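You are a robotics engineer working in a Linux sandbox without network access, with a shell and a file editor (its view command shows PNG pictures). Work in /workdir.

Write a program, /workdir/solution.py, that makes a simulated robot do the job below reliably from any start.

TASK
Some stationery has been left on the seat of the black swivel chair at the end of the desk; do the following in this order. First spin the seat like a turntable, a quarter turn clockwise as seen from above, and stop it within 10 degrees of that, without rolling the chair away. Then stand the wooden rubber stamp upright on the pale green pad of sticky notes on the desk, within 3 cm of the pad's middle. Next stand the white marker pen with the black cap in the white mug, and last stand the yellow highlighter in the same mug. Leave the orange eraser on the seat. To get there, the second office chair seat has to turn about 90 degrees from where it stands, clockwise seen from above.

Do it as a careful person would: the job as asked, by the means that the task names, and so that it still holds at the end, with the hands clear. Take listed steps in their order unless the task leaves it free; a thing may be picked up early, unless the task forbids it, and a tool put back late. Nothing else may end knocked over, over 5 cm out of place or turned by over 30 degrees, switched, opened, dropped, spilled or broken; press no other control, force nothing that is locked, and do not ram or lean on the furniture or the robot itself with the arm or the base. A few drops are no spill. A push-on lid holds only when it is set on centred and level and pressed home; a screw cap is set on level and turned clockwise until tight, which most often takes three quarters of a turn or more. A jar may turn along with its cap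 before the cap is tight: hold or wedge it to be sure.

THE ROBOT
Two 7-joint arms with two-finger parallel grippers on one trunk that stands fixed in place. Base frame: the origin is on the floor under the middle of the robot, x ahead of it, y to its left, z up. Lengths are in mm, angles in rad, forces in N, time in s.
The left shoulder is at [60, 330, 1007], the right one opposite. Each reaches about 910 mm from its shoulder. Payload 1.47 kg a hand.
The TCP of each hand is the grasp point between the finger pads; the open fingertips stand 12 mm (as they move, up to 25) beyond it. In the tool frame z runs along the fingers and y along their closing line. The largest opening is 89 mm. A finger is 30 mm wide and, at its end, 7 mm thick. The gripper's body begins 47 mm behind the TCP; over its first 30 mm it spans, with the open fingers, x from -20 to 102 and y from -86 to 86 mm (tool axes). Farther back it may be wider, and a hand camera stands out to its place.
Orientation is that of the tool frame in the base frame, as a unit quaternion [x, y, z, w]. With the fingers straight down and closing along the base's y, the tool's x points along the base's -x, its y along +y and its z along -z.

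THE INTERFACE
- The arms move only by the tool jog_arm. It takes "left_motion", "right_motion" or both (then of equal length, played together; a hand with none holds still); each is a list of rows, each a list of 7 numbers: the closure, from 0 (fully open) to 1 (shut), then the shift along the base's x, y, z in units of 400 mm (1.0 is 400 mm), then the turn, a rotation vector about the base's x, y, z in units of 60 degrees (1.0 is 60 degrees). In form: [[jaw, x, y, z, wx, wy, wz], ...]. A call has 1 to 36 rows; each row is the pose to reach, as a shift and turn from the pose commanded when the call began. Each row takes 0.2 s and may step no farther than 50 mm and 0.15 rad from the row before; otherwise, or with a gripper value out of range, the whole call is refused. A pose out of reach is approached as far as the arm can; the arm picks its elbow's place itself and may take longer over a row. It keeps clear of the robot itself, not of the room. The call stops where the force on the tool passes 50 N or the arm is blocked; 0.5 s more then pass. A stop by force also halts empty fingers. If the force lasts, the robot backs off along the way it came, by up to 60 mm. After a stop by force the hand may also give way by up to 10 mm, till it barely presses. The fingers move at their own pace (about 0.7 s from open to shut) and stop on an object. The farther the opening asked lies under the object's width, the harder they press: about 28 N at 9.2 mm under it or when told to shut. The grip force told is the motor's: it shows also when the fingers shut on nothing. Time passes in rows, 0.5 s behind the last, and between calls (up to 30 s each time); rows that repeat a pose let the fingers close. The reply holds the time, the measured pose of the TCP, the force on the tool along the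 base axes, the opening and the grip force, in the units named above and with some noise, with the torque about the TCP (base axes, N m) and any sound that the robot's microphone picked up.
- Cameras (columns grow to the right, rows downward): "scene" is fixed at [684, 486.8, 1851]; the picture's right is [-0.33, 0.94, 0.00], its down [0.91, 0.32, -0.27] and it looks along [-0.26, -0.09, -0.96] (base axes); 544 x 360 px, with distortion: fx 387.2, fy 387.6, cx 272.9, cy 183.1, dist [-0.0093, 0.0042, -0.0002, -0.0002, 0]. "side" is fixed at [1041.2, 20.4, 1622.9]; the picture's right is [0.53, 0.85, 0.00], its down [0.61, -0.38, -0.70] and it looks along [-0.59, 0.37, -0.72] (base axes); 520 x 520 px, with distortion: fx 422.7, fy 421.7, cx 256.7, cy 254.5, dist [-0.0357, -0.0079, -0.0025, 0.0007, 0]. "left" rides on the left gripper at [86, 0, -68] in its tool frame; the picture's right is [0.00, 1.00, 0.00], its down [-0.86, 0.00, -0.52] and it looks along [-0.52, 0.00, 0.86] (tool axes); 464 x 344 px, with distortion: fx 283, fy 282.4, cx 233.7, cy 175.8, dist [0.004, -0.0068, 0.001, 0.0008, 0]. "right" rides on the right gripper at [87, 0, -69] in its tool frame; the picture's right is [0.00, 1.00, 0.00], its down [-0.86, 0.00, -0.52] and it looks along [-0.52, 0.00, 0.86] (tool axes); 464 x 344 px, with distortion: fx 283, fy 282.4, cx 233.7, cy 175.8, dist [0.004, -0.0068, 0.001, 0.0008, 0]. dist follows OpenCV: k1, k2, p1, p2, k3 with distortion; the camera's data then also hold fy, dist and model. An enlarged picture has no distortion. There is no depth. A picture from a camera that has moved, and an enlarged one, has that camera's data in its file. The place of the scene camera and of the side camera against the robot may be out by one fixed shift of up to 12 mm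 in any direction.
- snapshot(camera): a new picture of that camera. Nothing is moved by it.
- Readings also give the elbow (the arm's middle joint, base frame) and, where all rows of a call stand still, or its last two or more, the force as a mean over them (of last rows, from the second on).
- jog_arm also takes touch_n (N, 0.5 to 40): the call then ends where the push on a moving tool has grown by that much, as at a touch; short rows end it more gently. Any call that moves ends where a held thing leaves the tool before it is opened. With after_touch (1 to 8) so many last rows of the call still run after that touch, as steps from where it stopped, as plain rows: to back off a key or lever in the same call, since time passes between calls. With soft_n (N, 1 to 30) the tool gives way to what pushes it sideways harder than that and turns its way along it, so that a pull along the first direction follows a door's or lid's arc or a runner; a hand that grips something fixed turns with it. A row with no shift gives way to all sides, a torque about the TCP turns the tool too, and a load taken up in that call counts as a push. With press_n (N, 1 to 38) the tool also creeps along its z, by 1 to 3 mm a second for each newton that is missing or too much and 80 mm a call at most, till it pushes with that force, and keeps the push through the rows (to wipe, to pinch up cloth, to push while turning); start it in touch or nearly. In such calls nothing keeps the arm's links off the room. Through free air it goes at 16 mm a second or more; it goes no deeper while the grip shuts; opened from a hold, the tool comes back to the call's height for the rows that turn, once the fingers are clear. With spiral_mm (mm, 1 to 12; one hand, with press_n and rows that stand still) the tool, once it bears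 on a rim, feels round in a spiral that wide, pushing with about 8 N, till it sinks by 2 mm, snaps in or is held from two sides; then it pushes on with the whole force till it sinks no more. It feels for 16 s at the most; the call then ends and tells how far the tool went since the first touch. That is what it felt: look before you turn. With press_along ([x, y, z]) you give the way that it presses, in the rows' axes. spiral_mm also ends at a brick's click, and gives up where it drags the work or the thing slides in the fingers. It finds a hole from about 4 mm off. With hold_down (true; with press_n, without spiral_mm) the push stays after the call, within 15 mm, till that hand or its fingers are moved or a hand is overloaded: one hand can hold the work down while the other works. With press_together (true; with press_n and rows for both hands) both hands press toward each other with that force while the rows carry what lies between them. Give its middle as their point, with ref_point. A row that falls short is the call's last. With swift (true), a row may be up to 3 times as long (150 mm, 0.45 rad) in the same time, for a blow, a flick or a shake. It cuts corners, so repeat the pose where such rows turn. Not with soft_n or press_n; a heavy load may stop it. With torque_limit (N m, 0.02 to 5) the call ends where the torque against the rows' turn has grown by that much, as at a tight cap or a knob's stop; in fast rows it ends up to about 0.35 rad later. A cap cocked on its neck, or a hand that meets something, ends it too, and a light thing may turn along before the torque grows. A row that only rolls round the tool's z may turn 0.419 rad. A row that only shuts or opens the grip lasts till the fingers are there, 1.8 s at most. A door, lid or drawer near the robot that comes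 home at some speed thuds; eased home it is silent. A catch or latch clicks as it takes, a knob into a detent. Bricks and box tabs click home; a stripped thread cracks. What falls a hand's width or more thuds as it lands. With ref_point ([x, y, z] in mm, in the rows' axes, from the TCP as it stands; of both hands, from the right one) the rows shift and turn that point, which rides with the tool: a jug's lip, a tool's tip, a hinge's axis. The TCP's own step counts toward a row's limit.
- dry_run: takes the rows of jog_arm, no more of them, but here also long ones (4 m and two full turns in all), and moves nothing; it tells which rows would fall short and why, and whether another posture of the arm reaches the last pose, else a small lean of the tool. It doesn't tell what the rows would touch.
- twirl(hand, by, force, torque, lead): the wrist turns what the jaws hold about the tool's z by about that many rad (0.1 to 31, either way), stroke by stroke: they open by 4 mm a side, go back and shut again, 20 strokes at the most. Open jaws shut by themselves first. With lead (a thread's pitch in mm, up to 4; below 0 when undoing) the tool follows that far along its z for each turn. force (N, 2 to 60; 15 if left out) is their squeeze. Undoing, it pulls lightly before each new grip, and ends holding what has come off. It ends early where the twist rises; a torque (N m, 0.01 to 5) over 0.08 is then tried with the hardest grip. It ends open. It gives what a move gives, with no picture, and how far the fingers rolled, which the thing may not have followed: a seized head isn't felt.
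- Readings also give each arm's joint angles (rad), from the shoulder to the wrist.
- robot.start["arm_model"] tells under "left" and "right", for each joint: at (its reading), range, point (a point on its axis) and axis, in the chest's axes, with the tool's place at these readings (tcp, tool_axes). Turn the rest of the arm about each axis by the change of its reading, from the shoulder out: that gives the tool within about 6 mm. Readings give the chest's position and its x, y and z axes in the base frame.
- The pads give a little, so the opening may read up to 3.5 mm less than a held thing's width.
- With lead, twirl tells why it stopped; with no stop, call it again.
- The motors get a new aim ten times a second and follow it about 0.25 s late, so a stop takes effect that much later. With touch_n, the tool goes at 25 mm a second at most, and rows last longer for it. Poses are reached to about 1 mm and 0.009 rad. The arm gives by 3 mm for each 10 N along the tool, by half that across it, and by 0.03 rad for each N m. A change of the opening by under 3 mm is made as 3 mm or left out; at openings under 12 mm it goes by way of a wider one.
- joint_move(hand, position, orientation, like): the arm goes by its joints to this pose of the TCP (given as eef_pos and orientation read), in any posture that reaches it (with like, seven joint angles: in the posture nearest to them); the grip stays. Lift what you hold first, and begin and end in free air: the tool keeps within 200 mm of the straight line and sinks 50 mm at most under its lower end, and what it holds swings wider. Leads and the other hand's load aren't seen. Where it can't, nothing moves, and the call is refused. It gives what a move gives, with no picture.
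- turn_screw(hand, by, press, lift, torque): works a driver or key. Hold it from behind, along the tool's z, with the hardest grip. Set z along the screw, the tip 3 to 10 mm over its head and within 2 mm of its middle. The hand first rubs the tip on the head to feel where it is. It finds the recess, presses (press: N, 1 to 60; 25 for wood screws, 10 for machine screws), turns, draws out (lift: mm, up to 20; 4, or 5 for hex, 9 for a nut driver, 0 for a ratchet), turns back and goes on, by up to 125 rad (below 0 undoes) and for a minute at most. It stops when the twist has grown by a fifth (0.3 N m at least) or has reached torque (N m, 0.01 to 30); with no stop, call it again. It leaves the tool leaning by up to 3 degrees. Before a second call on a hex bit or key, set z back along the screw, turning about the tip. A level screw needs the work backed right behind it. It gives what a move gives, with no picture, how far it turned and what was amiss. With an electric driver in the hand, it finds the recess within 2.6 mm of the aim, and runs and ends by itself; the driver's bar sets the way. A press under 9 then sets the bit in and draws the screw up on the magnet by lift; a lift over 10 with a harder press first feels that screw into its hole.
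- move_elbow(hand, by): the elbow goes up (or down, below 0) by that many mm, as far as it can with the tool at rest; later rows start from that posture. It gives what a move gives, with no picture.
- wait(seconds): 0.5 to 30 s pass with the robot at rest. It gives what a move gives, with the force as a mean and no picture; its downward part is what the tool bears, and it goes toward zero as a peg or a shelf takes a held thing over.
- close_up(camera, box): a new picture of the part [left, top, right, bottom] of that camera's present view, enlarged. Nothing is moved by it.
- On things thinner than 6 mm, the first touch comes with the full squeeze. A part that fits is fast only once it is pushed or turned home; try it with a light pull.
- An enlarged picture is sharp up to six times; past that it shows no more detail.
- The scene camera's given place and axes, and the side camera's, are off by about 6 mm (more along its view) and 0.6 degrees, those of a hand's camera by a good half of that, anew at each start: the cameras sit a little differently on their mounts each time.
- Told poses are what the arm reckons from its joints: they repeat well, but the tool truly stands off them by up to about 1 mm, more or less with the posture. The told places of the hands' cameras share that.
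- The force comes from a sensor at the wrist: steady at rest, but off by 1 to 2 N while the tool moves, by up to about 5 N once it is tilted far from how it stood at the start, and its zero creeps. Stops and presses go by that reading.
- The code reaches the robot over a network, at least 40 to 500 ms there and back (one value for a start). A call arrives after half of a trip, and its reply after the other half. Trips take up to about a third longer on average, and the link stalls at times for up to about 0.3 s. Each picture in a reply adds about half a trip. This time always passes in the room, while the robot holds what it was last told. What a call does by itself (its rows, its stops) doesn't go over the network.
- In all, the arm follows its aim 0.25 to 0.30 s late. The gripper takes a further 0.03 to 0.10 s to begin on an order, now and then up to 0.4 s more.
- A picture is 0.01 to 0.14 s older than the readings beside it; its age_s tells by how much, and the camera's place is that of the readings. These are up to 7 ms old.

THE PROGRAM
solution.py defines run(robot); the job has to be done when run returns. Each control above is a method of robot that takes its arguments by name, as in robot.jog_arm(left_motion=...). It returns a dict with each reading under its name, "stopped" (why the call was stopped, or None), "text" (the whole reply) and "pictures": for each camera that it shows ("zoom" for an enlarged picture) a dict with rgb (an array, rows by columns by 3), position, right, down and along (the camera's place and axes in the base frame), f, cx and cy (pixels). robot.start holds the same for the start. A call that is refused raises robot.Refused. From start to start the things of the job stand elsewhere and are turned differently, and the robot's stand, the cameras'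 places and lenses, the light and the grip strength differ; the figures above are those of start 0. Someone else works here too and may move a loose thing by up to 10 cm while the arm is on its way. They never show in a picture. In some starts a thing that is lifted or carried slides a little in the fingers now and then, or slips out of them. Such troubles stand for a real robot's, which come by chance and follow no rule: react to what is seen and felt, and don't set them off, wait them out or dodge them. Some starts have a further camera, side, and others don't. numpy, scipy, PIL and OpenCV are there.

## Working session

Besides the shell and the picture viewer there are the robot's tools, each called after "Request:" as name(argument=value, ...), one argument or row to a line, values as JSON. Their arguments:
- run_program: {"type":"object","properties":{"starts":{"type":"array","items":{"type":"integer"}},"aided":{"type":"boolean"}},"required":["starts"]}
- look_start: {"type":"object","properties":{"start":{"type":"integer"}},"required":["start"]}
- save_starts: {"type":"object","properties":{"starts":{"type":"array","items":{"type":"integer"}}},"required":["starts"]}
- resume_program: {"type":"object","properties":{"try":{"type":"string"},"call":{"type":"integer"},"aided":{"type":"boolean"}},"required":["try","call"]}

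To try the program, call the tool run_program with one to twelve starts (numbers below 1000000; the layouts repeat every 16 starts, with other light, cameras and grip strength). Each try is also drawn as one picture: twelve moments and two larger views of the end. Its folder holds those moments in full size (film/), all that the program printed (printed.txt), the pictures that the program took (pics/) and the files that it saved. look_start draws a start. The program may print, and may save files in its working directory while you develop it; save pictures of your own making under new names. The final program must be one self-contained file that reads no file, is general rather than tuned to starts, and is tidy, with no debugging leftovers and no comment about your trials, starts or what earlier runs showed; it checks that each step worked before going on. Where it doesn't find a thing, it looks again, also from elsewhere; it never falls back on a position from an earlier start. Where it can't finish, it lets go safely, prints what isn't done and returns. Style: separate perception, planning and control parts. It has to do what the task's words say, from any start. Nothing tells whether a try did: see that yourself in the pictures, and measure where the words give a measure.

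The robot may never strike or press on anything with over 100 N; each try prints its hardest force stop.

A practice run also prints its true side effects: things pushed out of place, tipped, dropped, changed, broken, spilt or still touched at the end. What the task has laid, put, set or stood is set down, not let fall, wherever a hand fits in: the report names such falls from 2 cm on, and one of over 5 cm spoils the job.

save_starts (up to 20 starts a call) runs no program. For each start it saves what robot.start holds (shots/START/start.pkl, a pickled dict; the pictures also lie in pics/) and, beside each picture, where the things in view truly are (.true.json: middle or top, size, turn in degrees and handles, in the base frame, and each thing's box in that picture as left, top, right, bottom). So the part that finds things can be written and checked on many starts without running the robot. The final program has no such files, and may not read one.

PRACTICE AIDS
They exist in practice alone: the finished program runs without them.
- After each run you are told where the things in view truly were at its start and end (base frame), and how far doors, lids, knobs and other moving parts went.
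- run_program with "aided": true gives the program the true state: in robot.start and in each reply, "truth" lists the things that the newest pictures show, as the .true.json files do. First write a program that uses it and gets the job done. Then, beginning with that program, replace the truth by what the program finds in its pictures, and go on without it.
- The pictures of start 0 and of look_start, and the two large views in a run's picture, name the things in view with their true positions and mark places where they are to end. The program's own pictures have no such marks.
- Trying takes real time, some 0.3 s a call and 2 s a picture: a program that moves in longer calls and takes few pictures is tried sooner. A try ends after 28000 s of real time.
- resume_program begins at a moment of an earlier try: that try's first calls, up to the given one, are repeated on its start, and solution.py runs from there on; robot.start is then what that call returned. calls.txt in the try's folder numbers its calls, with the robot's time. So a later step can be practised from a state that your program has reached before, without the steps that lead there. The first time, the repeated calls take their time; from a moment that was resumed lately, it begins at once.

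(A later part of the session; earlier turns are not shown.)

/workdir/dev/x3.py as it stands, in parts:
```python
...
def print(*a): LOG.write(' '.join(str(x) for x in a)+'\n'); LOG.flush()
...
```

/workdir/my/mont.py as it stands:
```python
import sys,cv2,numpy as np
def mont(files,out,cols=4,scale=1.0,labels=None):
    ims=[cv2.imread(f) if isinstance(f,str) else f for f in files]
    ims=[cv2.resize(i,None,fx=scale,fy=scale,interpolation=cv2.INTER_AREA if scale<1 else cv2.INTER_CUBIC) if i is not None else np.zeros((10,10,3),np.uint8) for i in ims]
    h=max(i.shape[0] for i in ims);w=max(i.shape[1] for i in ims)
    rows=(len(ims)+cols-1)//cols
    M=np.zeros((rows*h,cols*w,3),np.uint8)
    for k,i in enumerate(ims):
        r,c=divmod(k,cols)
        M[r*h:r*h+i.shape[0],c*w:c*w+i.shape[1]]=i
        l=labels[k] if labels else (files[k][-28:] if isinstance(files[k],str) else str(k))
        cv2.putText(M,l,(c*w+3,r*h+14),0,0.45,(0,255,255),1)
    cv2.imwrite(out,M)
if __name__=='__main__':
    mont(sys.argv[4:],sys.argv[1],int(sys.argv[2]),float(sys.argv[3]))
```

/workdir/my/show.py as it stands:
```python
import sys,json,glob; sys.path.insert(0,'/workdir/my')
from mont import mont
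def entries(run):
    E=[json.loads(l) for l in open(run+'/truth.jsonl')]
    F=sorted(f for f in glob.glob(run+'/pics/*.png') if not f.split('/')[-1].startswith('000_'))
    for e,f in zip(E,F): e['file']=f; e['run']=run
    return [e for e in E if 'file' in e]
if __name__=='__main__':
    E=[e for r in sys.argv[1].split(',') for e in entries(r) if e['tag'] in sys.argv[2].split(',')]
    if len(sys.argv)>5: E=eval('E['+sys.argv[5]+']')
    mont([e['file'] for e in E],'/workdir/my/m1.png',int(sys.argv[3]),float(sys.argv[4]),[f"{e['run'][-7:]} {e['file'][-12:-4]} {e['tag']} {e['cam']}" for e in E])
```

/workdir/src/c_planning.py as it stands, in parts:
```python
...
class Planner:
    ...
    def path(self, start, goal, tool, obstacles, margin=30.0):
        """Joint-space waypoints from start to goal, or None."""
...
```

Request:
run_program(
  starts=[1,2,3,5,6,7,13,14],
  aided=true,
)

```text
start 1: the program ran to its end; ended at 224 s after 140 calls; force stops 0; side effects: none; picture: runs/007_start1/film.png
truly, at the start (base frame, mm): second office chair seat middle [500.0, 550.0, 591.0], turned to 90.0 degrees (shut 0.0, open 90.0); rubber stamp middle [386.0, 480.0, 505.0], turned -90.0 degrees; sticky notes middle [347.0, -170.0, 755.0], turned 64.0 degrees; marker pen middle [445.0, 613.0, 475.0], turned 25.0 degrees; mug middle [576.0, -173.0, 797.0], turned -143.0 degrees; highlighter middle [677.0, 369.0, 474.0], turned -46.0 degrees
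truly, at the end (base frame, mm): second office chair seat middle [600.0, 450.0, 591.0], turned to 0.1 degrees (shut 0.0, open 90.0); rubber stamp middle [347.0, -171.0, 799.0], turned -150.0 degrees; sticky notes middle [347.0, -170.0, 755.0], turned 64.0 degrees; marker pen middle [581.0, -179.0, 824.0], turned 46.0 degrees; mug middle [576.0, -173.0, 797.0], turned -143.0 degrees; highlighter middle [601.0, -172.0, 815.0], turned 86.0 degrees; green bin ring middle [775.0, -204.0, 938.0], turned -90.0 degrees; red bin middle [775.0, -204.0, 849.0], turned -90.0 degrees; wafer wrapper middle [470.0, -393.0, 756.0], turned -39.0 degrees; pink star cap middle [978.0, -84.0, 994.0], turned -90.0 degrees; cupcake lid middle [977.0, -84.0, 870.0], turned -90.0 degrees; cupcake bottle middle [978.0, -84.0, 835.0], turned -90.0 degrees
truly, parts that move: second office chair seat turns from 0 (shut) to 90 (open) degrees: 90 at the start, 0.1 to 90 on the way, 0.1 at the end

start 2: the program ran to its end; ended at 197 s after 133 calls; force stops 0; side effects: none; picture: runs/007_start2/film.png
truly, at the start (base frame, mm): second office chair seat middle [600.0, 350.0, 591.0], turned to 90.0 degrees (shut 0.0, open 90.0); rubber stamp middle [579.0, 221.0, 505.0], turned -90.0 degrees; sticky notes middle [475.0, -328.0, 755.0], turned 158.0 degrees; marker pen middle [484.0, 215.0, 475.0], turned -114.0 degrees; mug middle [727.0, -208.0, 797.0], turned -79.0 degrees; highlighter middle [742.0, 115.0, 474.0], turned 19.0 degrees
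truly, at the end (base frame, mm): second office chair seat middle [700.0, 249.0, 591.0], turned to -0.3 degrees (shut 0.0, open 90.0); rubber stamp middle [475.0, -329.0, 799.0], turned -126.0 degrees; sticky notes middle [475.0, -328.0, 755.0], turned 158.0 degrees; marker pen middle [738.0, -204.0, 824.0], turned -39.0 degrees; mug middle [727.0, -208.0, 797.0], turned -79.0 degrees; highlighter middle [744.0, -186.0, 817.0], turned 142.0 degrees; green bin ring middle [875.0, -404.0, 938.0], turned -90.0 degrees; red bin middle [875.0, -404.0, 849.0], turned -90.0 degrees; pink star cap middle [1078.0, -284.0, 994.0], turned -90.0 degrees; cupcake lid middle [1077.0, -284.0, 870.0], turned -90.0 degrees; wafer wrapper middle [570.0, -593.0, 756.0], turned -39.0 degrees; cupcake bottle middle [1078.0, -284.0, 835.0], turned -90.0 degrees
truly, parts that move: second office chair seat turns from 0 (shut) to 90 (open) degrees: 90 at the start, -0.3 to 90 on the way, -0.3 at the end

start 3: the program ran to its end; ended at 207 s after 142 calls; force stops 0; side effects: none; picture: runs/007_start3/film.png
truly, at the start (base frame, mm): second office chair seat middle [500.0, 550.0, 591.0], turned to 90.0 degrees (shut 0.0, open 90.0); rubber stamp middle [535.0, 432.0, 505.0], turned -90.0 degrees; sticky notes middle [315.0, 19.0, 755.0], turned 73.0 degrees; marker pen middle [415.0, 391.0, 475.0], turned -121.0 degrees; mug middle [429.0, -157.0, 797.0], turned -106.0 degrees; highlighter middle [303.0, 397.0, 474.0], turned 121.0 degrees
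truly, at the end (base frame, mm): second office chair seat middle [600.0, 450.0, 591.0], turned to -0.1 degrees (shut 0.0, open 90.0); rubber stamp middle [315.0, 20.0, 799.0], turned -120.0 degrees; sticky notes middle [315.0, 19.0, 755.0], turned 73.0 degrees; marker pen middle [444.0, -158.0, 824.0], turned -56.0 degrees; mug middle [429.0, -157.0, 797.0], turned -106.0 degrees; highlighter middle [455.0, -142.0, 818.0], turned 123.0 degrees; green bin ring middle [775.0, -204.0, 938.0], turned -90.0 degrees; wafer wrapper middle [470.0, -393.0, 756.0], turned -39.0 degrees; red bin middle [775.0, -204.0, 849.0], turned -90.0 degrees
truly, parts that move: second office chair seat turns from 0 (shut) to 90 (open) degrees: 90 at the start, -0.1 to 90 on the way, -0.1 at the end

start 5: the program ran to its end; ended at 195 s after 138 calls; force stops 0; side effects: none; picture: runs/007_start5/film.png
truly, at the start (base frame, mm): second office chair seat middle [500.0, 550.0, 591.0], turned to 90.0 degrees (shut 0.0, open 90.0); rubber stamp middle [668.0, 436.0, 505.0], turned -90.0 degrees; sticky notes middle [389.0, -74.0, 755.0], turned -6.0 degrees; marker pen middle [384.0, 581.0, 475.0], turned -25.0 degrees; mug middle [569.0, -73.0, 797.0], turned -67.0 degrees; highlighter middle [622.0, 375.0, 474.0], turned -88.0 degrees
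truly, at the end (base frame, mm): second office chair seat middle [600.0, 450.0, 591.0], turned to -0.3 degrees (shut 0.0, open 90.0); rubber stamp middle [387.0, -74.0, 799.0], turned -101.0 degrees; sticky notes middle [389.0, -74.0, 755.0], turned -6.0 degrees; marker pen middle [571.0, -74.0, 824.0], turned -57.0 degrees; mug middle [569.0, -73.0, 797.0], turned -67.0 degrees; highlighter middle [580.0, -55.0, 818.0], turned -48.0 degrees; green bin ring middle [775.0, -204.0, 938.0], turned -90.0 degrees; red bin middle [775.0, -204.0, 849.0], turned -90.0 degrees; wafer wrapper middle [470.0, -393.0, 756.0], turned -39.0 degrees; pink star cap middle [978.0, -84.0, 994.0], turned -90.0 degrees; cupcake lid middle [977.0, -84.0, 870.0], turned -90.0 degrees
truly, parts that move: second office chair seat turns from 0 (shut) to 90 (open) degrees: 90 at the start, -0.3 to 90 on the way, -0.3 at the end

start 6: the program ran to its end; ended at 168 s after 139 calls; force stops 0; side effects: none; picture: runs/007_start6/film.png
truly, at the start (base frame, mm): second office chair seat middle [500.0, 550.0, 591.0], turned to 90.0 degrees (shut 0.0, open 90.0); rubber stamp middle [698.0, 457.0, 505.0], turned -90.0 degrees; sticky notes middle [389.0, -201.0, 755.0], turned -176.0 degrees; marker pen middle [535.0, 342.0, 475.0], turned 99.0 degrees; mug middle [582.0, -105.0, 797.0], turned 119.0 degrees; highlighter middle [649.0, 269.0, 474.0], turned 63.0 degrees
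truly, at the end (base frame, mm): second office chair seat middle [600.0, 450.0, 591.0], turned to -0.0 degrees (shut 0.0, open 90.0); rubber stamp middle [389.0, -201.0, 799.0], turned -88.0 degrees; sticky notes middle [389.0, -201.0, 755.0], turned -176.0 degrees; marker pen middle [603.0, -136.0, 823.0], turned -38.0 degrees; mug middle [583.0, -105.0, 797.0], turned 119.0 degrees; highlighter middle [610.0, -119.0, 817.0], turned -38.0 degrees; green bin ring middle [775.0, -204.0, 938.0], turned -90.0 degrees; red bin middle [775.0, -204.0, 849.0], turned -90.0 degrees; wafer wrapper middle [470.0, -393.0, 756.0], turned -39.0 degrees; cupcake lid middle [977.0, -84.0, 870.0], turned -90.0 degrees; pink star cap middle [978.0, -84.0, 994.0], turned -90.0 degrees; cupcake bottle middle [978.0, -84.0, 835.0], turned -90.0 degrees
truly, parts that move: second office chair seat turns from 0 (shut) to 90 (open) degrees: 90 at the start, 0 to 90 on the way, -0 at the end

start 7: the program ran to its end; ended at 171 s after 142 calls; force stops 0; side effects: none; picture: runs/007_start7/film.png
truly, at the start (base frame, mm): second office chair seat middle [500.0, 550.0, 591.0], turned to 90.0 degrees (shut 0.0, open 90.0); rubber stamp middle [554.0, 315.0, 505.0], turned -90.0 degrees; sticky notes middle [360.0, -171.0, 755.0], turned 179.0 degrees; marker pen middle [385.0, 342.0, 475.0], turned 97.0 degrees; mug middle [482.0, 25.0, 797.0], turned 19.0 degrees; highlighter middle [620.0, 498.0, 474.0], turned 48.0 degrees
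truly, at the end (base frame, mm): second office chair seat middle [600.0, 449.0, 591.0], turned to -0.6 degrees (shut 0.0, open 90.0); rubber stamp middle [358.0, -171.0, 799.0], turned -125.0 degrees; sticky notes middle [360.0, -171.0, 755.0], turned 179.0 degrees; marker pen middle [474.0, 0.0, 824.0], turned -56.0 degrees; mug middle [482.0, 25.0, 797.0], turned 19.0 degrees; highlighter middle [485.0, 16.0, 817.0], turned -53.0 degrees; green bin ring middle [775.0, -204.0, 938.0], turned -90.0 degrees; red bin middle [775.0, -204.0, 849.0], turned -90.0 degrees
truly, parts that move: second office chair seat turns from 0 (shut) to 90 (open) degrees: 90 at the start, -0.6 to 90 on the way, -0.6 at the end

start 13: the program ran to its end; ended at 300 s after 270 calls; force stops 0; side effects: highlighter is still touched; picture: runs/007_start13/film.png
truly, at the start (base frame, mm): second office chair seat middle [600.0, 350.0, 591.0], turned to 90.0 degrees (shut 0.0, open 90.0); rubber stamp middle [761.0, 248.0, 505.0], turned -90.0 degrees; sticky notes middle [462.0, -327.0, 755.0], turned -65.0 degrees; marker pen middle [547.0, 124.0, 475.0], turned -79.0 degrees; mug middle [634.0, -417.0, 797.0], turned 158.0 degrees; highlighter middle [702.0, 337.0, 474.0], turned 102.0 degrees
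truly, at the end (base frame, mm): second office chair seat middle [700.0, 249.0, 591.0], turned to -0.5 degrees (shut 0.0, open 90.0); rubber stamp middle [461.0, -326.0, 799.0], turned -109.0 degrees; sticky notes middle [462.0, -327.0, 755.0], turned -65.0 degrees; marker pen middle [420.0, -159.0, 759.0], turned 178.0 degrees; mug middle [634.0, -417.0, 797.0], turned 158.0 degrees; highlighter middle [613.0, -163.0, 963.0], turned 97.0 degrees; green bin ring middle [875.0, -404.0, 938.0], turned -90.0 degrees; red bin middle [875.0, -404.0, 849.0], turned -90.0 degrees; wafer wrapper middle [570.0, -593.0, 756.0], turned -39.0 degrees
truly, parts that move: second office chair seat turns from 0 (shut) to 90 (open) degrees: 90 at the start, -0.5 to 90 on the way, -0.5 at the end

start 14: the program ran to its end; ended at 173 s after 136 calls; force stops 0; side effects: none; picture: runs/007_start14/film.png
truly, at the start (base frame, mm): second office chair seat middle [600.0, 350.0, 591.0], turned to 90.0 degrees (shut 0.0, open 90.0); rubber stamp middle [643.0, 325.0, 505.0], turned -90.0 degrees; sticky notes middle [457.0, -397.0, 755.0], turned -10.0 degrees; marker pen middle [508.0, 63.0, 475.0], turned 40.0 degrees; mug middle [496.0, -280.0, 797.0], turned 13.0 degrees; highlighter middle [786.0, 102.0, 474.0], turned 5.0 degrees
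truly, at the end (base frame, mm): second office chair seat middle [700.0, 251.0, 591.0], turned to 0.3 degrees (shut 0.0, open 90.0); rubber stamp middle [459.0, -398.0, 799.0], turned 159.0 degrees; sticky notes middle [457.0, -397.0, 755.0], turned -10.0 degrees; marker pen middle [486.0, -303.0, 824.0], turned -65.0 degrees; mug middle [496.0, -280.0, 797.0], turned 13.0 degrees; highlighter middle [498.0, -288.0, 817.0], turned 119.0 degrees; wafer wrapper middle [570.0, -593.0, 756.0], turned -39.0 degrees; green bin ring middle [875.0, -404.0, 938.0], turned -90.0 degrees
truly, parts that move: second office chair seat turns from 0 (shut) to 90 (open) degrees: 90 at the start, 0.3 to 90.1 on the way, 0.3 at the end
```

```bash
cd /workdir; for s in 1 2 3 5 6 7 14; do echo == $s; grep -v -E "^    (gripped|lifted|low|down)|target off \[0. 0. 0.\]" runs/007_start$s/log.txt | sed -e "s/'size': \[[^]]*\], //; s/, 'foot_top_z.*}//; s/'centre': //; s/Grasp//" | cut -c1-130; done
```

```text
== 1
turn force [-0.4  1.4  0. ] 59.7
seat 0.1
rubber stamp slant 20 (flipped=False, slant=20, closing=3.141592653589793, roll=0.0) moved 0.0
   touched False grip 31.2 [0.3 1.2 0.7] [-0.7 -0.6  0.1]
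    over n 50 open 31.2 off [-0.6  0.8  1.4] {[347.0, -170.0, 858.0], 'yaw': -150.0, 'tilt': 0
   touch True [-0.6 -0.5  0.9] [-0.5 -0.4  0.5]
   placed {[347.0, -171.0, 799.0], 'yaw': -150.0, 'tilt': 0 [ 0. -1. 39.] seat 0.1
marker pen slant 80 (flipped=True, slant=80, closing=0.0, roll=-0.20943951023931956) moved 0.0
   touched False grip 16.8 [-0.1 -0.  -0.5] [-0.5 -0.3 -0.1]
   no path
   travel it found no way there; nothing moved
    over n 92 open 16.8 off [-0.  -1.4  2.1] {[606.0, -167.0, 948.0], 'yaw': 152.0, 'tilt': 83
   touch True [ 0.  -0.8  1.7] [-0.9 -0.3  0.2]
   placed {[610.0, -172.0, 825.0], 'yaw': 147.0, 'tilt': 81 [ 18.8 -10.4  67. ] seat 0.1
highlighter slant 80 (flipped=True, slant=80, closing=0.0, roll=0.0) moved 0.0
   touched False grip 15.6 [-0.5  0.7  0. ] [-0.5 -0.4 -0.3]
    over n 130 open 15.6 off [-0.3 -0.3  3.3] {[608.0, -151.0, 942.0], 'yaw': 153.0, 'tilt': 82
   touch True [ 0.4 -0.3  1.9] [-0.8  0.   0.4]
   placed {[601.0, -172.0, 815.0], 'yaw': 86.0, 'tilt': 80 [  9.8 -10.4  57. ] seat 0.1
== 2
turn force [ 0.7 -2.6  0. ] 59.7
seat -0.3
rubber stamp slant 20 (flipped=False, slant=20, closing=2.792526803190927, roll=0.0) moved 0.0
   touched False grip 31.2 [-0.7 -0.1  0.3] [0.  0.1 0.1]
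    over n 51 open 31.2 off [ 0.2 -0.6 -0.9] {[476.0, -327.0, 860.0], 'yaw': -126.0, 'tilt': 1
   touch True [ 0.1 -1.   0.1] [ 0.  -0.4  0.4]
   placed {[475.0, -329.0, 799.0], 'yaw': -126.0, 'tilt': 0 [ 0. -1. 39.] seat -0.3
marker pen slant 80 (flipped=False, slant=80, closing=0.0, roll=0.0) moved 0.0
   touched False grip 20.1 [-0.2 -0.5  0.2] [-0.1 -0.   0.1]
    over n 88 open 20.1 off [0.3 0.1 0.5] {[734.0, -198.0, 949.0], 'yaw': -36.0, 'tilt': 79
   touch True [ 0.3  0.4 -0.3] [ 0.  -0.5  0.9]
   placed {[738.0, -203.0, 824.0], 'yaw': -40.0, 'tilt': 73 [ 14.6 -13.7  66. ] seat -0.3
highlighter slant 80 (flipped=True, slant=80, closing=0.0, roll=0.0) moved 0.0
   touched False grip 16.0 [ 0.4 -0.3 -0.3] [0.4 0.1 0. ]
    over n 124 open 15.6 off [ 0.1 -0.9  0.1] {[740.0, -181.0, 942.0], 'yaw': 141.0, 'tilt': 79
   touch True [-0.3 -0.2  0.4] [ 0.2 -0.4  0.6]
   placed {[744.0, -186.0, 817.0], 'yaw': 142.0, 'tilt': 73 [20.6  3.3 59. ] seat -0.3
== 3
turn force [1.  4.2 0.1] 59.5
seat -0.1
rubber stamp slant 20 (flipped=False, slant=20, closing=2.792526803190927, roll=0.0) moved 0.0
   touched False grip 31.2 [ 0.  -0.   0.8] [ 0.7 -0.5  0.4]
    over n 52 open 31.2 off [-1.  -0.4  0.6] {[314.0, 20.0, 858.0], 'yaw': -120.0, 'tilt': 0
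   touch True [0.9 0.2 1.1] [ 0.5 -0.2  0.6]
   placed {[315.0, 20.0, 799.0], 'yaw': -120.0, 'tilt': 0 [ 0.  1. 39.] seat -0.1
marker pen slant 80 (flipped=False, slant=80, closing=0.0, roll=0.0) moved 0.0
   touched False grip 20.0 [ 0.3 -0.3  0.3] [ 0.1  0.1 -0. ]
    over n 92 open 20.0 off [0.1 1.1 0.3] {[444.0, -147.0, 949.0], 'yaw': -35.0, 'tilt': 79
   touch True [ 0.7 -0.3  0.4] [ 1.7 -1.7 -0.5]
   placed {[451.0, -151.0, 824.0], 'yaw': -36.0, 'tilt': 73 [ 16.8 -12.3  66. ] seat -0.1
highlighter slant 80 (flipped=True, slant=80, closing=0.0, roll=0.0) moved 0.0
   touched False grip 16.0 [ 0.2  0.7 -0.5] [-0.2  0.1 -0.4]
   travel it found no way there; nothing moved
    over n 132 open 15.5 off [-1.1  0.3 -0.3] {[452.0, -138.0, 941.0], 'yaw': 115.0, 'tilt': 79
   touch True [-0.3 -0.4  1.2] [ 2.3 -2.2  0.9]
   placed {[455.0, -142.0, 818.0], 'yaw': 123.0, 'tilt': 75 [20.8 -3.3 60. ] seat -0.1
== 5
turn force [-1.5  1.6  0.1] 59.5
seat -0.3
rubber stamp slant 20 (flipped=False, slant=20, closing=2.443460952792061, roll=0.0) moved 0.0
   touched False grip 31.3 [-0.5 -1.   1. ] [-0.2  0.1  0.8]
    over n 51 open 30.4 off [-1.5  1.4 -1.7] {[386.0, -73.0, 859.0], 'yaw': -101.0, 'tilt': 4
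   touch True [ 1.1 -0.1  2.4] [ 0.1 -0.1  0.6]
   placed {[387.0, -74.0, 799.0], 'yaw': -101.0, 'tilt': 0 [-2.  0. 39.] seat -0.3
marker pen slant 80 (flipped=False, slant=80, closing=0.0, roll=0.0) moved 0.0
   touched False grip 20.5 [ 0.1 -0.1  0.1] [-0.  -0.2  0. ]
   travel it found no way there; nothing moved
    over n 91 open 20.1 off [-0.4  1.  -0.8] {[568.0, -66.0, 949.0], 'yaw': -51.0, 'tilt': 79
   touch True [-0.  -0.3  0.5] [-0.3  0.7  0.8]
   placed {[575.0, -70.0, 824.0], 'yaw': -43.0, 'tilt': 74 [ 13.4 -14.5  66. ] seat -0.3
highlighter slant 80 (flipped=False, slant=80, closing=0.0, roll=0.0) moved 0.0
   touched False grip 16.7 [0.1 0.2 0.1] [-0.1  0.1  0.3]
    over n 128 open 16.7 off [0.8 0.5 6.7] {[584.0, -56.0, 941.0], 'yaw': -52.0, 'tilt': 87
   touch True [-0.2  0.1  2.8] [0.  0.1 0.8]
   placed {[580.0, -55.0, 818.0], 'yaw': -48.0, 'tilt': 90 [18.4  0.5 60. ] seat -0.3
== 6
turn force [0.1 4.4 0. ] 59.6
seat -0.0
rubber stamp slant 35 (flipped=False, slant=35, closing=2.0943951023931953, roll=0.0) moved 0.0
   touched False grip 30.7 [-0.2 -0.3  0.6] [ 1.  -0.3  0.3]
    over n 56 open 30.7 off [-0.9  0.2  1. ] {[389.0, -202.0, 858.0], 'yaw': -88.0, 'tilt': 0
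   touch True [0.1 0.3 1.1] [ 0.3 -1.1  0.9]
   placed {[389.0, -201.0, 799.0], 'yaw': -88.0, 'tilt': 0 [ 0.  0. 39.] seat -0.0
marker pen slant 80 (flipped=False, slant=80, closing=0.0, roll=0.0) moved 0.0
   touched False grip 20.0 [0.2 0.1 0.6] [0.4 0.2 0.3]
    over n 92 open 20.0 off [-0.6 -0.5  0.6] {[603.0, -127.0, 949.0], 'yaw': -25.0, 'tilt': 79
   touch True [-0.2 -0.1  0.7] [ 0.3 -2.   1.3]
   placed {[608.0, -132.0, 824.0], 'yaw': -28.0, 'tilt': 74 [ 16.8 -10.4  66. ] seat -0.0
highlighter slant 90 (flipped=False, slant=90, closing=0.0, roll=0.0) moved 0.0
   touched False grip 16.6 [-0.4  0.2  0.6] [ 0.1 -0.   0.4]
    over n 130 open 16.6 off [ 0.2 -0.2  0.6] {[607.0, -111.0, 942.0], 'yaw': -24.0, 'tilt': 79
   touch True [-0.8  0.  -0.2] [ 0.9 -1.7  1.4]
   placed {[610.0, -119.0, 817.0], 'yaw': -38.0, 'tilt': 72 [17.8  2.6 59. ] seat -0.0
== 7
turn force [-0.3 -2.  -0.3] 59.5
seat -0.6
rubber stamp slant 20 (flipped=False, slant=20, closing=2.792526803190927, roll=0.0) moved 0.0
   touched False grip 31.2 [ 0.4 -0.6  0.3] [-0.2  0.2  0.1]
    over n 53 open 31.2 off [-0.9  1.4 -0. ] {[358.0, -170.0, 859.0], 'yaw': -126.0, 'tilt': 3
   touch True [ 0.3 -0.6  1.2] [-0.3  0.5  0.1]
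   placed {[358.0, -171.0, 799.0], 'yaw': -125.0, 'tilt': 0 [-2.  0. 39.] seat -0.6
marker pen slant 80 (flipped=False, slant=80, closing=0.0, roll=0.0) moved 0.0
   touched False grip 20.3 [-0.3  0.4  0. ] [-0.3  0.4 -0.2]
    over n 93 open 20.0 off [-1.7  1.9  1.7] {[471.0, 7.0, 947.0], 'yaw': -54.0, 'tilt': 80
   touch True [-0.3  0.2  0.6] [-0.4  0.3  0.1]
   placed {[474.0, 1.0, 824.0], 'yaw': -54.0, 'tilt': 74 [ 10.  -17.8  66. ] seat -0.6
highlighter slant 80 (flipped=False, slant=80, closing=0.0, roll=0.0) moved 0.0
   touched False grip 16.9 [-0.1 -1.   0.2] [ 0.1  0.6 -0.4]
    over n 133 open 16.9 off [-2.8  1.5  1.5] {[480.0, 22.0, 939.0], 'yaw': -53.0, 'tilt': 79
   touch True [-0.  -0.3  2.1] [-0.1  0.2  0.3]
   placed {[485.0, 16.0, 817.0], 'yaw': -53.0, 'tilt': 73 [21.  -2.8 59. ] seat -0.6
== 14
turn force [ 0.9 -0.2  0. ] 59.6
seat 0.3
rubber stamp slant 35 (flipped=False, slant=35, closing=3.490658503988659, roll=0.0) moved 0.0
   touched False grip 30.8 [-0.   0.3 -0.1] [-0.5  0.1  0.3]
    over n 52 open 30.8 off [ 1.2 -0.1  0.1] {[458.0, -398.0, 860.0], 'yaw': 159.0, 'tilt': 0
   touch True [ 0.6  0.  -0.5] [-0.3 -0.1  0.5]
   placed {[459.0, -398.0, 799.0], 'yaw': 159.0, 'tilt': 0 [ 2. -1. 39.] seat 0.3
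marker pen slant 80 (flipped=False, slant=80, closing=0.0, roll=0.0) moved 0.0
   touched False grip 20.0 [0.1 0.7 0.8] [ 0.  -0.1  0.2]
    over n 88 open 20.0 off [ 0.4 -1.4  0.8] {[487.0, -295.0, 950.0], 'yaw': -53.0, 'tilt': 79
   touch True [ 0.4 -0.   0.1] [-1.  -0.3  0.8]
   placed {[489.0, -301.0, 824.0], 'yaw': -60.0, 'tilt': 74 [ 11.5 -16.7  66. ] seat 0.3
highlighter slant 80 (flipped=True, slant=80, closing=0.0, roll=0.0) moved 0.0
   touched False grip 15.9 [-0.4 -0.2  0. ] [-0.3 -0.1  0.3]
    over n 127 open 15.6 off [-2.4 -0.9 -0.3] {[496.0, -279.0, 940.0], 'yaw': 126.0, 'tilt': 79
   touch True [-0.1 -0.7  2.8] [-0.7 -0.2  0.8]
   placed {[498.0, -288.0, 817.0], 'yaw': 119.0, 'tilt': 72 [20.5 -3.7 59. ] seat 0.3
```

```bash
cd /workdir; sed -e "s/'size': \[[^]]*\], //; s/, 'foot_top_z.*}//; s/'centre': //; s/Grasp//" runs/007_start13/log.txt | cut -c1-150
```

```text
turn force [-1.4  4.2  0.1] 59.5
seat -0.4
rubber stamp slant 20 (flipped=False, slant=20, closing=2.443460952792061, roll=0.0) moved 0.0
   touched False grip 31.2 [ 0.1 -0.3 -0.1] [0.3 0.1 0.2]
    gripped n 43 open 31.2 off [-0.2  0.2 -0.2] {[597.0, 88.0, 505.0], 'yaw': 179.0, 'tilt': 0
    lifted n 45 open 31.2 off [-0.2  0.1 -0.5] {[610.0, 105.0, 623.0], 'yaw': 180.0, 'tilt': 0
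    over n 50 open 31.2 off [-1.1  0.3  0.1] {[462.0, -326.0, 859.0], 'yaw': -109.0, 'tilt': 0
    low n 52 open 31.2 off [-1.9  0.3 -0.4] {[460.0, -326.0, 818.0], 'yaw': -109.0, 'tilt': 0
   target off [0. 0. 0.]
    down n 54 open 31.2 off [-2.2  0.2  0.2] {[461.0, -326.0, 799.0], 'yaw': -109.0, 'tilt': 0
   touch True [ 0.2 -0.6  0.9] [0. 0. 0.]
   placed {[461.0, -326.0, 799.0], 'yaw': -109.0, 'tilt': 0 [-1.  1. 39.] seat -0.5
marker pen slant 80 (flipped=False, slant=80, closing=0.0, roll=0.0) moved 0.0
   touched False grip 19.9 [ 0.1  0.  -0.2] [ 0.3 -0.2  0.3]
    gripped n 81 open 19.9 off [-0.1  0.7  0. ] {[474.0, 305.0, 475.0], 'yaw': -169.0, 'tilt': 0
    lifted n 83 open 19.9 off [-0.2  0.5  0.1] {[463.0, 303.0, 594.0], 'yaw': -169.0, 'tilt': 1
   travel it found no way there; nothing moved
   travel it found no way there; nothing moved
   travel it found no way there; nothing moved
   travel it found no way there; nothing moved
   travel it found no way there; nothing moved
   travel it found no way there; nothing moved
   travel it found no way there; nothing moved
   travel it found no way there; nothing moved
TROUBLE no way
    {[423.0, -158.0, 801.0], 'yaw': 177.0, 'tilt': 3
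   travel it found no way there; nothing moved
   travel it found no way there; nothing moved
   travel it found no way there; nothing moved
   travel it found no way there; nothing moved
   travel it found no way there; nothing moved
   travel it found no way there; nothing moved
   travel it found no way there; nothing moved
   travel it found no way there; nothing moved
TROUBLE no way
    {[423.0, -158.0, 801.0], 'yaw': 177.0, 'tilt': 3
   travel it found no way there; nothing moved
   travel it found no way there; nothing moved
   travel it found no way there; nothing moved
   travel it found no way there; nothing moved
   travel it found no way there; nothing moved
   travel it found no way there; nothing moved
   travel it found no way there; nothing moved
   travel it found no way there; nothing moved
TROUBLE no way
    {[423.0, -158.0, 801.0], 'yaw': 177.0, 'tilt': 3
   travel it found no way there; nothing moved
   travel it found no way there; nothing moved
   travel it found no way there; nothing moved
   travel it found no way there; nothing moved
   travel it found no way there; nothing moved
   travel it found no way there; nothing moved
   travel it found no way there; nothing moved
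   travel it found no way there; nothing moved
TROUBLE no way
    {[423.0, -158.0, 801.0], 'yaw': 177.0, 'tilt': 3
highlighter slant 80 (flipped=True, slant=80, closing=0.0, roll=0.0) moved 0.0
   touched False grip 16.1 [-0.2  0.7  0.1] [0.6 0.1 0.1]
    gripped n 149 open 16.1 off [-0.3  0.2  0.5] {[686.0, 148.0, 474.0], 'yaw': 12.0, 'tilt': 0
    lifted n 151 open 16.1 off [-0.1  0.4  0.2] {[676.0, 145.0, 594.0], 'yaw': 12.0, 'tilt': 0
   travel it found no way there; nothing moved
   travel it found no way there; nothing moved
   travel it found no way there; nothing moved
   travel it found no way there; nothing moved
   travel it found no way there; nothing moved
   travel it found no way there; nothing moved
   travel it found no way there; nothing moved
   travel it found no way there; nothing moved
TROUBLE no way
    {[515.0, -109.0, 792.0], 'yaw': -14.0, 'tilt': 5
   travel it found no way there; nothing moved
   travel it found no way there; nothing moved
   travel it found no way there; nothing moved
   travel it found no way there; nothing moved
   travel it found no way there; nothing moved
highlighter slant 80 (flipped=True, slant=80, closing=0.0, roll=0.0) moved 111.01801655587259
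TROUBLE moved
    {[613.0, -163.0, 963.0], 'yaw': 96.0, 'tilt': 87
   no path
   no path
   no path
   no path
   no path
highlighter slant 80 (flipped=True, slant=80, closing=0.0, roll=0.0) moved 0.0
   touched False grip 0.0 [ 0.1 -0.2  0. ] [0.3 0.3 0.8]
TROUBLE empty
    {[613.0, -163.0, 963.0], 'yaw': 97.0, 'tilt': 87
   no path
   no path
   no path
   no path
   no path
highlighter slant 80 (flipped=True, slant=80, closing=0.0, roll=0.0) moved 0.0
   touched False grip 0.0 [ 0.3 -0.3 -0.6] [0.4 0.2 1.1]
TROUBLE empty
    {[613.0, -163.0, 963.0], 'yaw': 97.0, 'tilt': 87
```

```bash
cd /workdir; sed -n 78,125p runs/007_start13/calls.txt | cut -c1-200 | tr '\n' ';'; ls runs/007_start13/film; python3 - <<'EOF'
import sys; sys.path.insert(0,'my')
from show import entries
for e in entries('runs/007_start13'):
    if e['tag']=='trouble' and e['cam']=='scene': print(e['file'],e['state'])
EOF
python3 my/show.py runs/007_start13 trouble 4 0.8 [0:12:1]
```

```text
78 104.5 s jog_arm;79 105.7 s jog_arm;80 107.0 s jog_arm;81 107.2 s snapshot;82 109.5 s jog_arm;83 109.5 s snapshot;84 112.8 s joint_move;85 114.2 s joint_move;86 115.7 s joint_move;87 117.3 s joint_move;88 119.0 s wait;89 119.1 s snapshot;90 119.2 s snapshot;91 119.3 s snapshot;92 120.4 s jog_arm;93 122.3 s joint_move;94 124.5 s joint_move;95 127.2 s joint_move;96 129.7 s joint_move;97 132.5 s joint_move;98 134.4 s joint_move;99 138.1 s joint_move;100 139.9 s joint_move;101 141.5 s wait;102 141.6 s snapshot;103 141.7 s snapshot;104 141.9 s snapshot;105 142.7 s jog_arm;106 145.0 s joint_move;107 146.8 s joint_move;108 151.0 s joint_move;109 152.8 s joint_move;110 155.0 s joint_move;111 157.0 s joint_move;112 159.6 s joint_move;113 161.4 s wait;114 161.5 s snapshot;115 161.6 s snapshot;116 161.7 s snapshot;117 162.6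 s jog_arm;118 164.5 s joint_move;119 166.0 s joint_move;120 167.3 s joint_move;121 172.1 s joint_move;122 174.3 s joint_move;123 176.7 s joint_move;124 178.9 s joint_move;125 180.9 s joint_move;00_0s.png
01_25s.png
02_51s.png
03_76s.png
04_113s.png
05_127s.png
06_160s.png
07_182s.png
08_217s.png
09_246s.png
10_290s.png
11_300s.png
runs/007_start13/pics/115_scene.png {'left_eef_pos': [371.9, -157.2, 821.5], 'left_orientation': [0.029, 0.996, 0.025, 0.083], 'left_opening': 19.9, 'left_joint angles': [1.121, 0.504, -0.079, 1.813, -0.183, 0.789, -2.019], 'right_eef_pos': [271.6, -244.0, 1084.5], 'right_orientation': [-0.191, 0.982, 0.0, 0.009], 'right_opening': 88.8, 'right_joint angles': [1.335, -1.066, -0.466, 2.36, -0.428, 1.768, -2.524]}
runs/007_start13/pics/139_scene.png {'left_eef_pos': [371.8, -157.5, 821.4], 'left_orientation': [0.029, 0.996, 0.025, 0.083], 'left_opening': 19.9, 'left_joint angles': [1.122, 0.506, -0.079, 1.812, -0.183, 0.791, -2.019], 'right_eef_pos': [412.7, -199.4, 1153.1], 'right_orientation': [0.767, -0.623, 0.142, -0.062], 'right_opening': 88.8, 'right_joint angles': [0.553, -0.51, -0.049, 2.063, -0.246, 1.37, 1.895]}
runs/007_start13/pics/161_scene.png {'left_eef_pos': [371.7, -157.6, 821.4], 'left_orientation': [0.029, 0.996, 0.025, 0.083], 'left_opening': 19.9, 'left_joint angles': [1.121, 0.506, -0.079, 1.812, -0.183, 0.791, -2.019], 'right_eef_pos': [428.9, -189.8, 1194.8], 'right_orientation': [0.766, 0.598, 0.223, 0.072], 'right_opening': 88.8, 'right_joint angles': [0.766, -0.627, -0.253, 2.093, -0.244, 1.196, -0.766]}
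runs/007_start13/pics/185_scene.png {'left_eef_pos': [371.8, -157.4, 821.3], 'left_orientation': [0.029, 0.996, 0.025, 0.083], 'left_opening': 19.9, 'left_joint angles': [1.121, 0.506, -0.079, 1.813, -0.183, 0.789, -2.019], 'right_eef_pos': [398.6, -189.7, 1106.7], 'right_orientation': [0.979, -0.027, 0.2, -0.036], 'right_opening': 88.8, 'right_joint angles': [0.536, -0.695, -0.052, 2.375, -0.187, 1.08, 0.6]}
runs/007_start13/pics/223_scene.png {'left_eef_pos': [462.7, -98.3, 809.4], 'left_orientation': [0.117, 0.987, 0.026, 0.111], 'left_opening': 16.1, 'left_joint angles': [1.025, 0.517, -0.175, 1.871, -0.173, 0.641, -2.368], 'right_eef_pos': [271.6, -243.9, 1084.4], 'right_orientation': [-0.191, 0.982, 0.002, 0.009], 'right_opening': 88.8, 'right_joint angles': [1.333, -1.068, -0.466, 2.361, -0.426, 1.765, -2.524]}
runs/007_start13/pics/252_scene.png {'left_eef_pos': [611.3, -146.1, 1018.7], 'left_orientation': [0.586, -0.515, 0.471, 0.413], 'left_opening': 15.6, 'left_joint angles': [0.126, 0.586, 0.513, 1.609, 1.548, 0.726, -2.147], 'right_eef_pos': [454.9, -94.6, 898.2], 'right_orientation': [0.113, 0.99, -0.012, 0.087], 'right_opening': 40.3, 'right_joint angles': [0.572, -0.019, 0.012, 2.311, -0.194, 0.742, -2.194]}
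runs/007_start13/pics/277_scene.png {'left_eef_pos': [611.2, -146.2, 1018.6], 'left_orientation': [0.586, -0.515, 0.471, 0.413], 'left_opening': 15.6, 'left_joint angles': [0.126, 0.586, 0.513, 1.609, 1.548, 0.726, -2.147], 'right_eef_pos': [620.0, -224.9, 897.8], 'right_orientation': [0.74, -0.667, -0.064, -0.058], 'right_opening': 40.1, 'right_joint angles': [0.134, 0.393, -0.01, 1.737, 0.208, 1.019, 1.48]}
runs/007_start13/pics/301_scene.png {'left_eef_pos': [611.2, -146.2, 1018.6], 'left_orientation': [0.586, -0.515, 0.471, 0.413], 'left_opening': 15.6, 'left_joint angles': [0.126, 0.586, 0.513, 1.609, 1.548, 0.726, -2.147], 'right_eef_pos': [619.8, -225.0, 899.0], 'right_orientation': [0.745, -0.661, -0.066, -0.06], 'right_opening': 40.1, 'right_joint angles': [0.127, 0.391, -0.005, 1.735, 0.211, 1.021, 1.463]}Traceback (most recent call last):
  File "/workdir/my/show.py", line 10, in <module>
    if len(sys.argv)>5: E=eval('E['+sys.argv[5]+']')
                          ~~~~^^^^^^^^^^^^^^^^^^^^^^
  File "<string>", line 1
    E[[0:12:1]]
        ^
SyntaxError: invalid syntax
```

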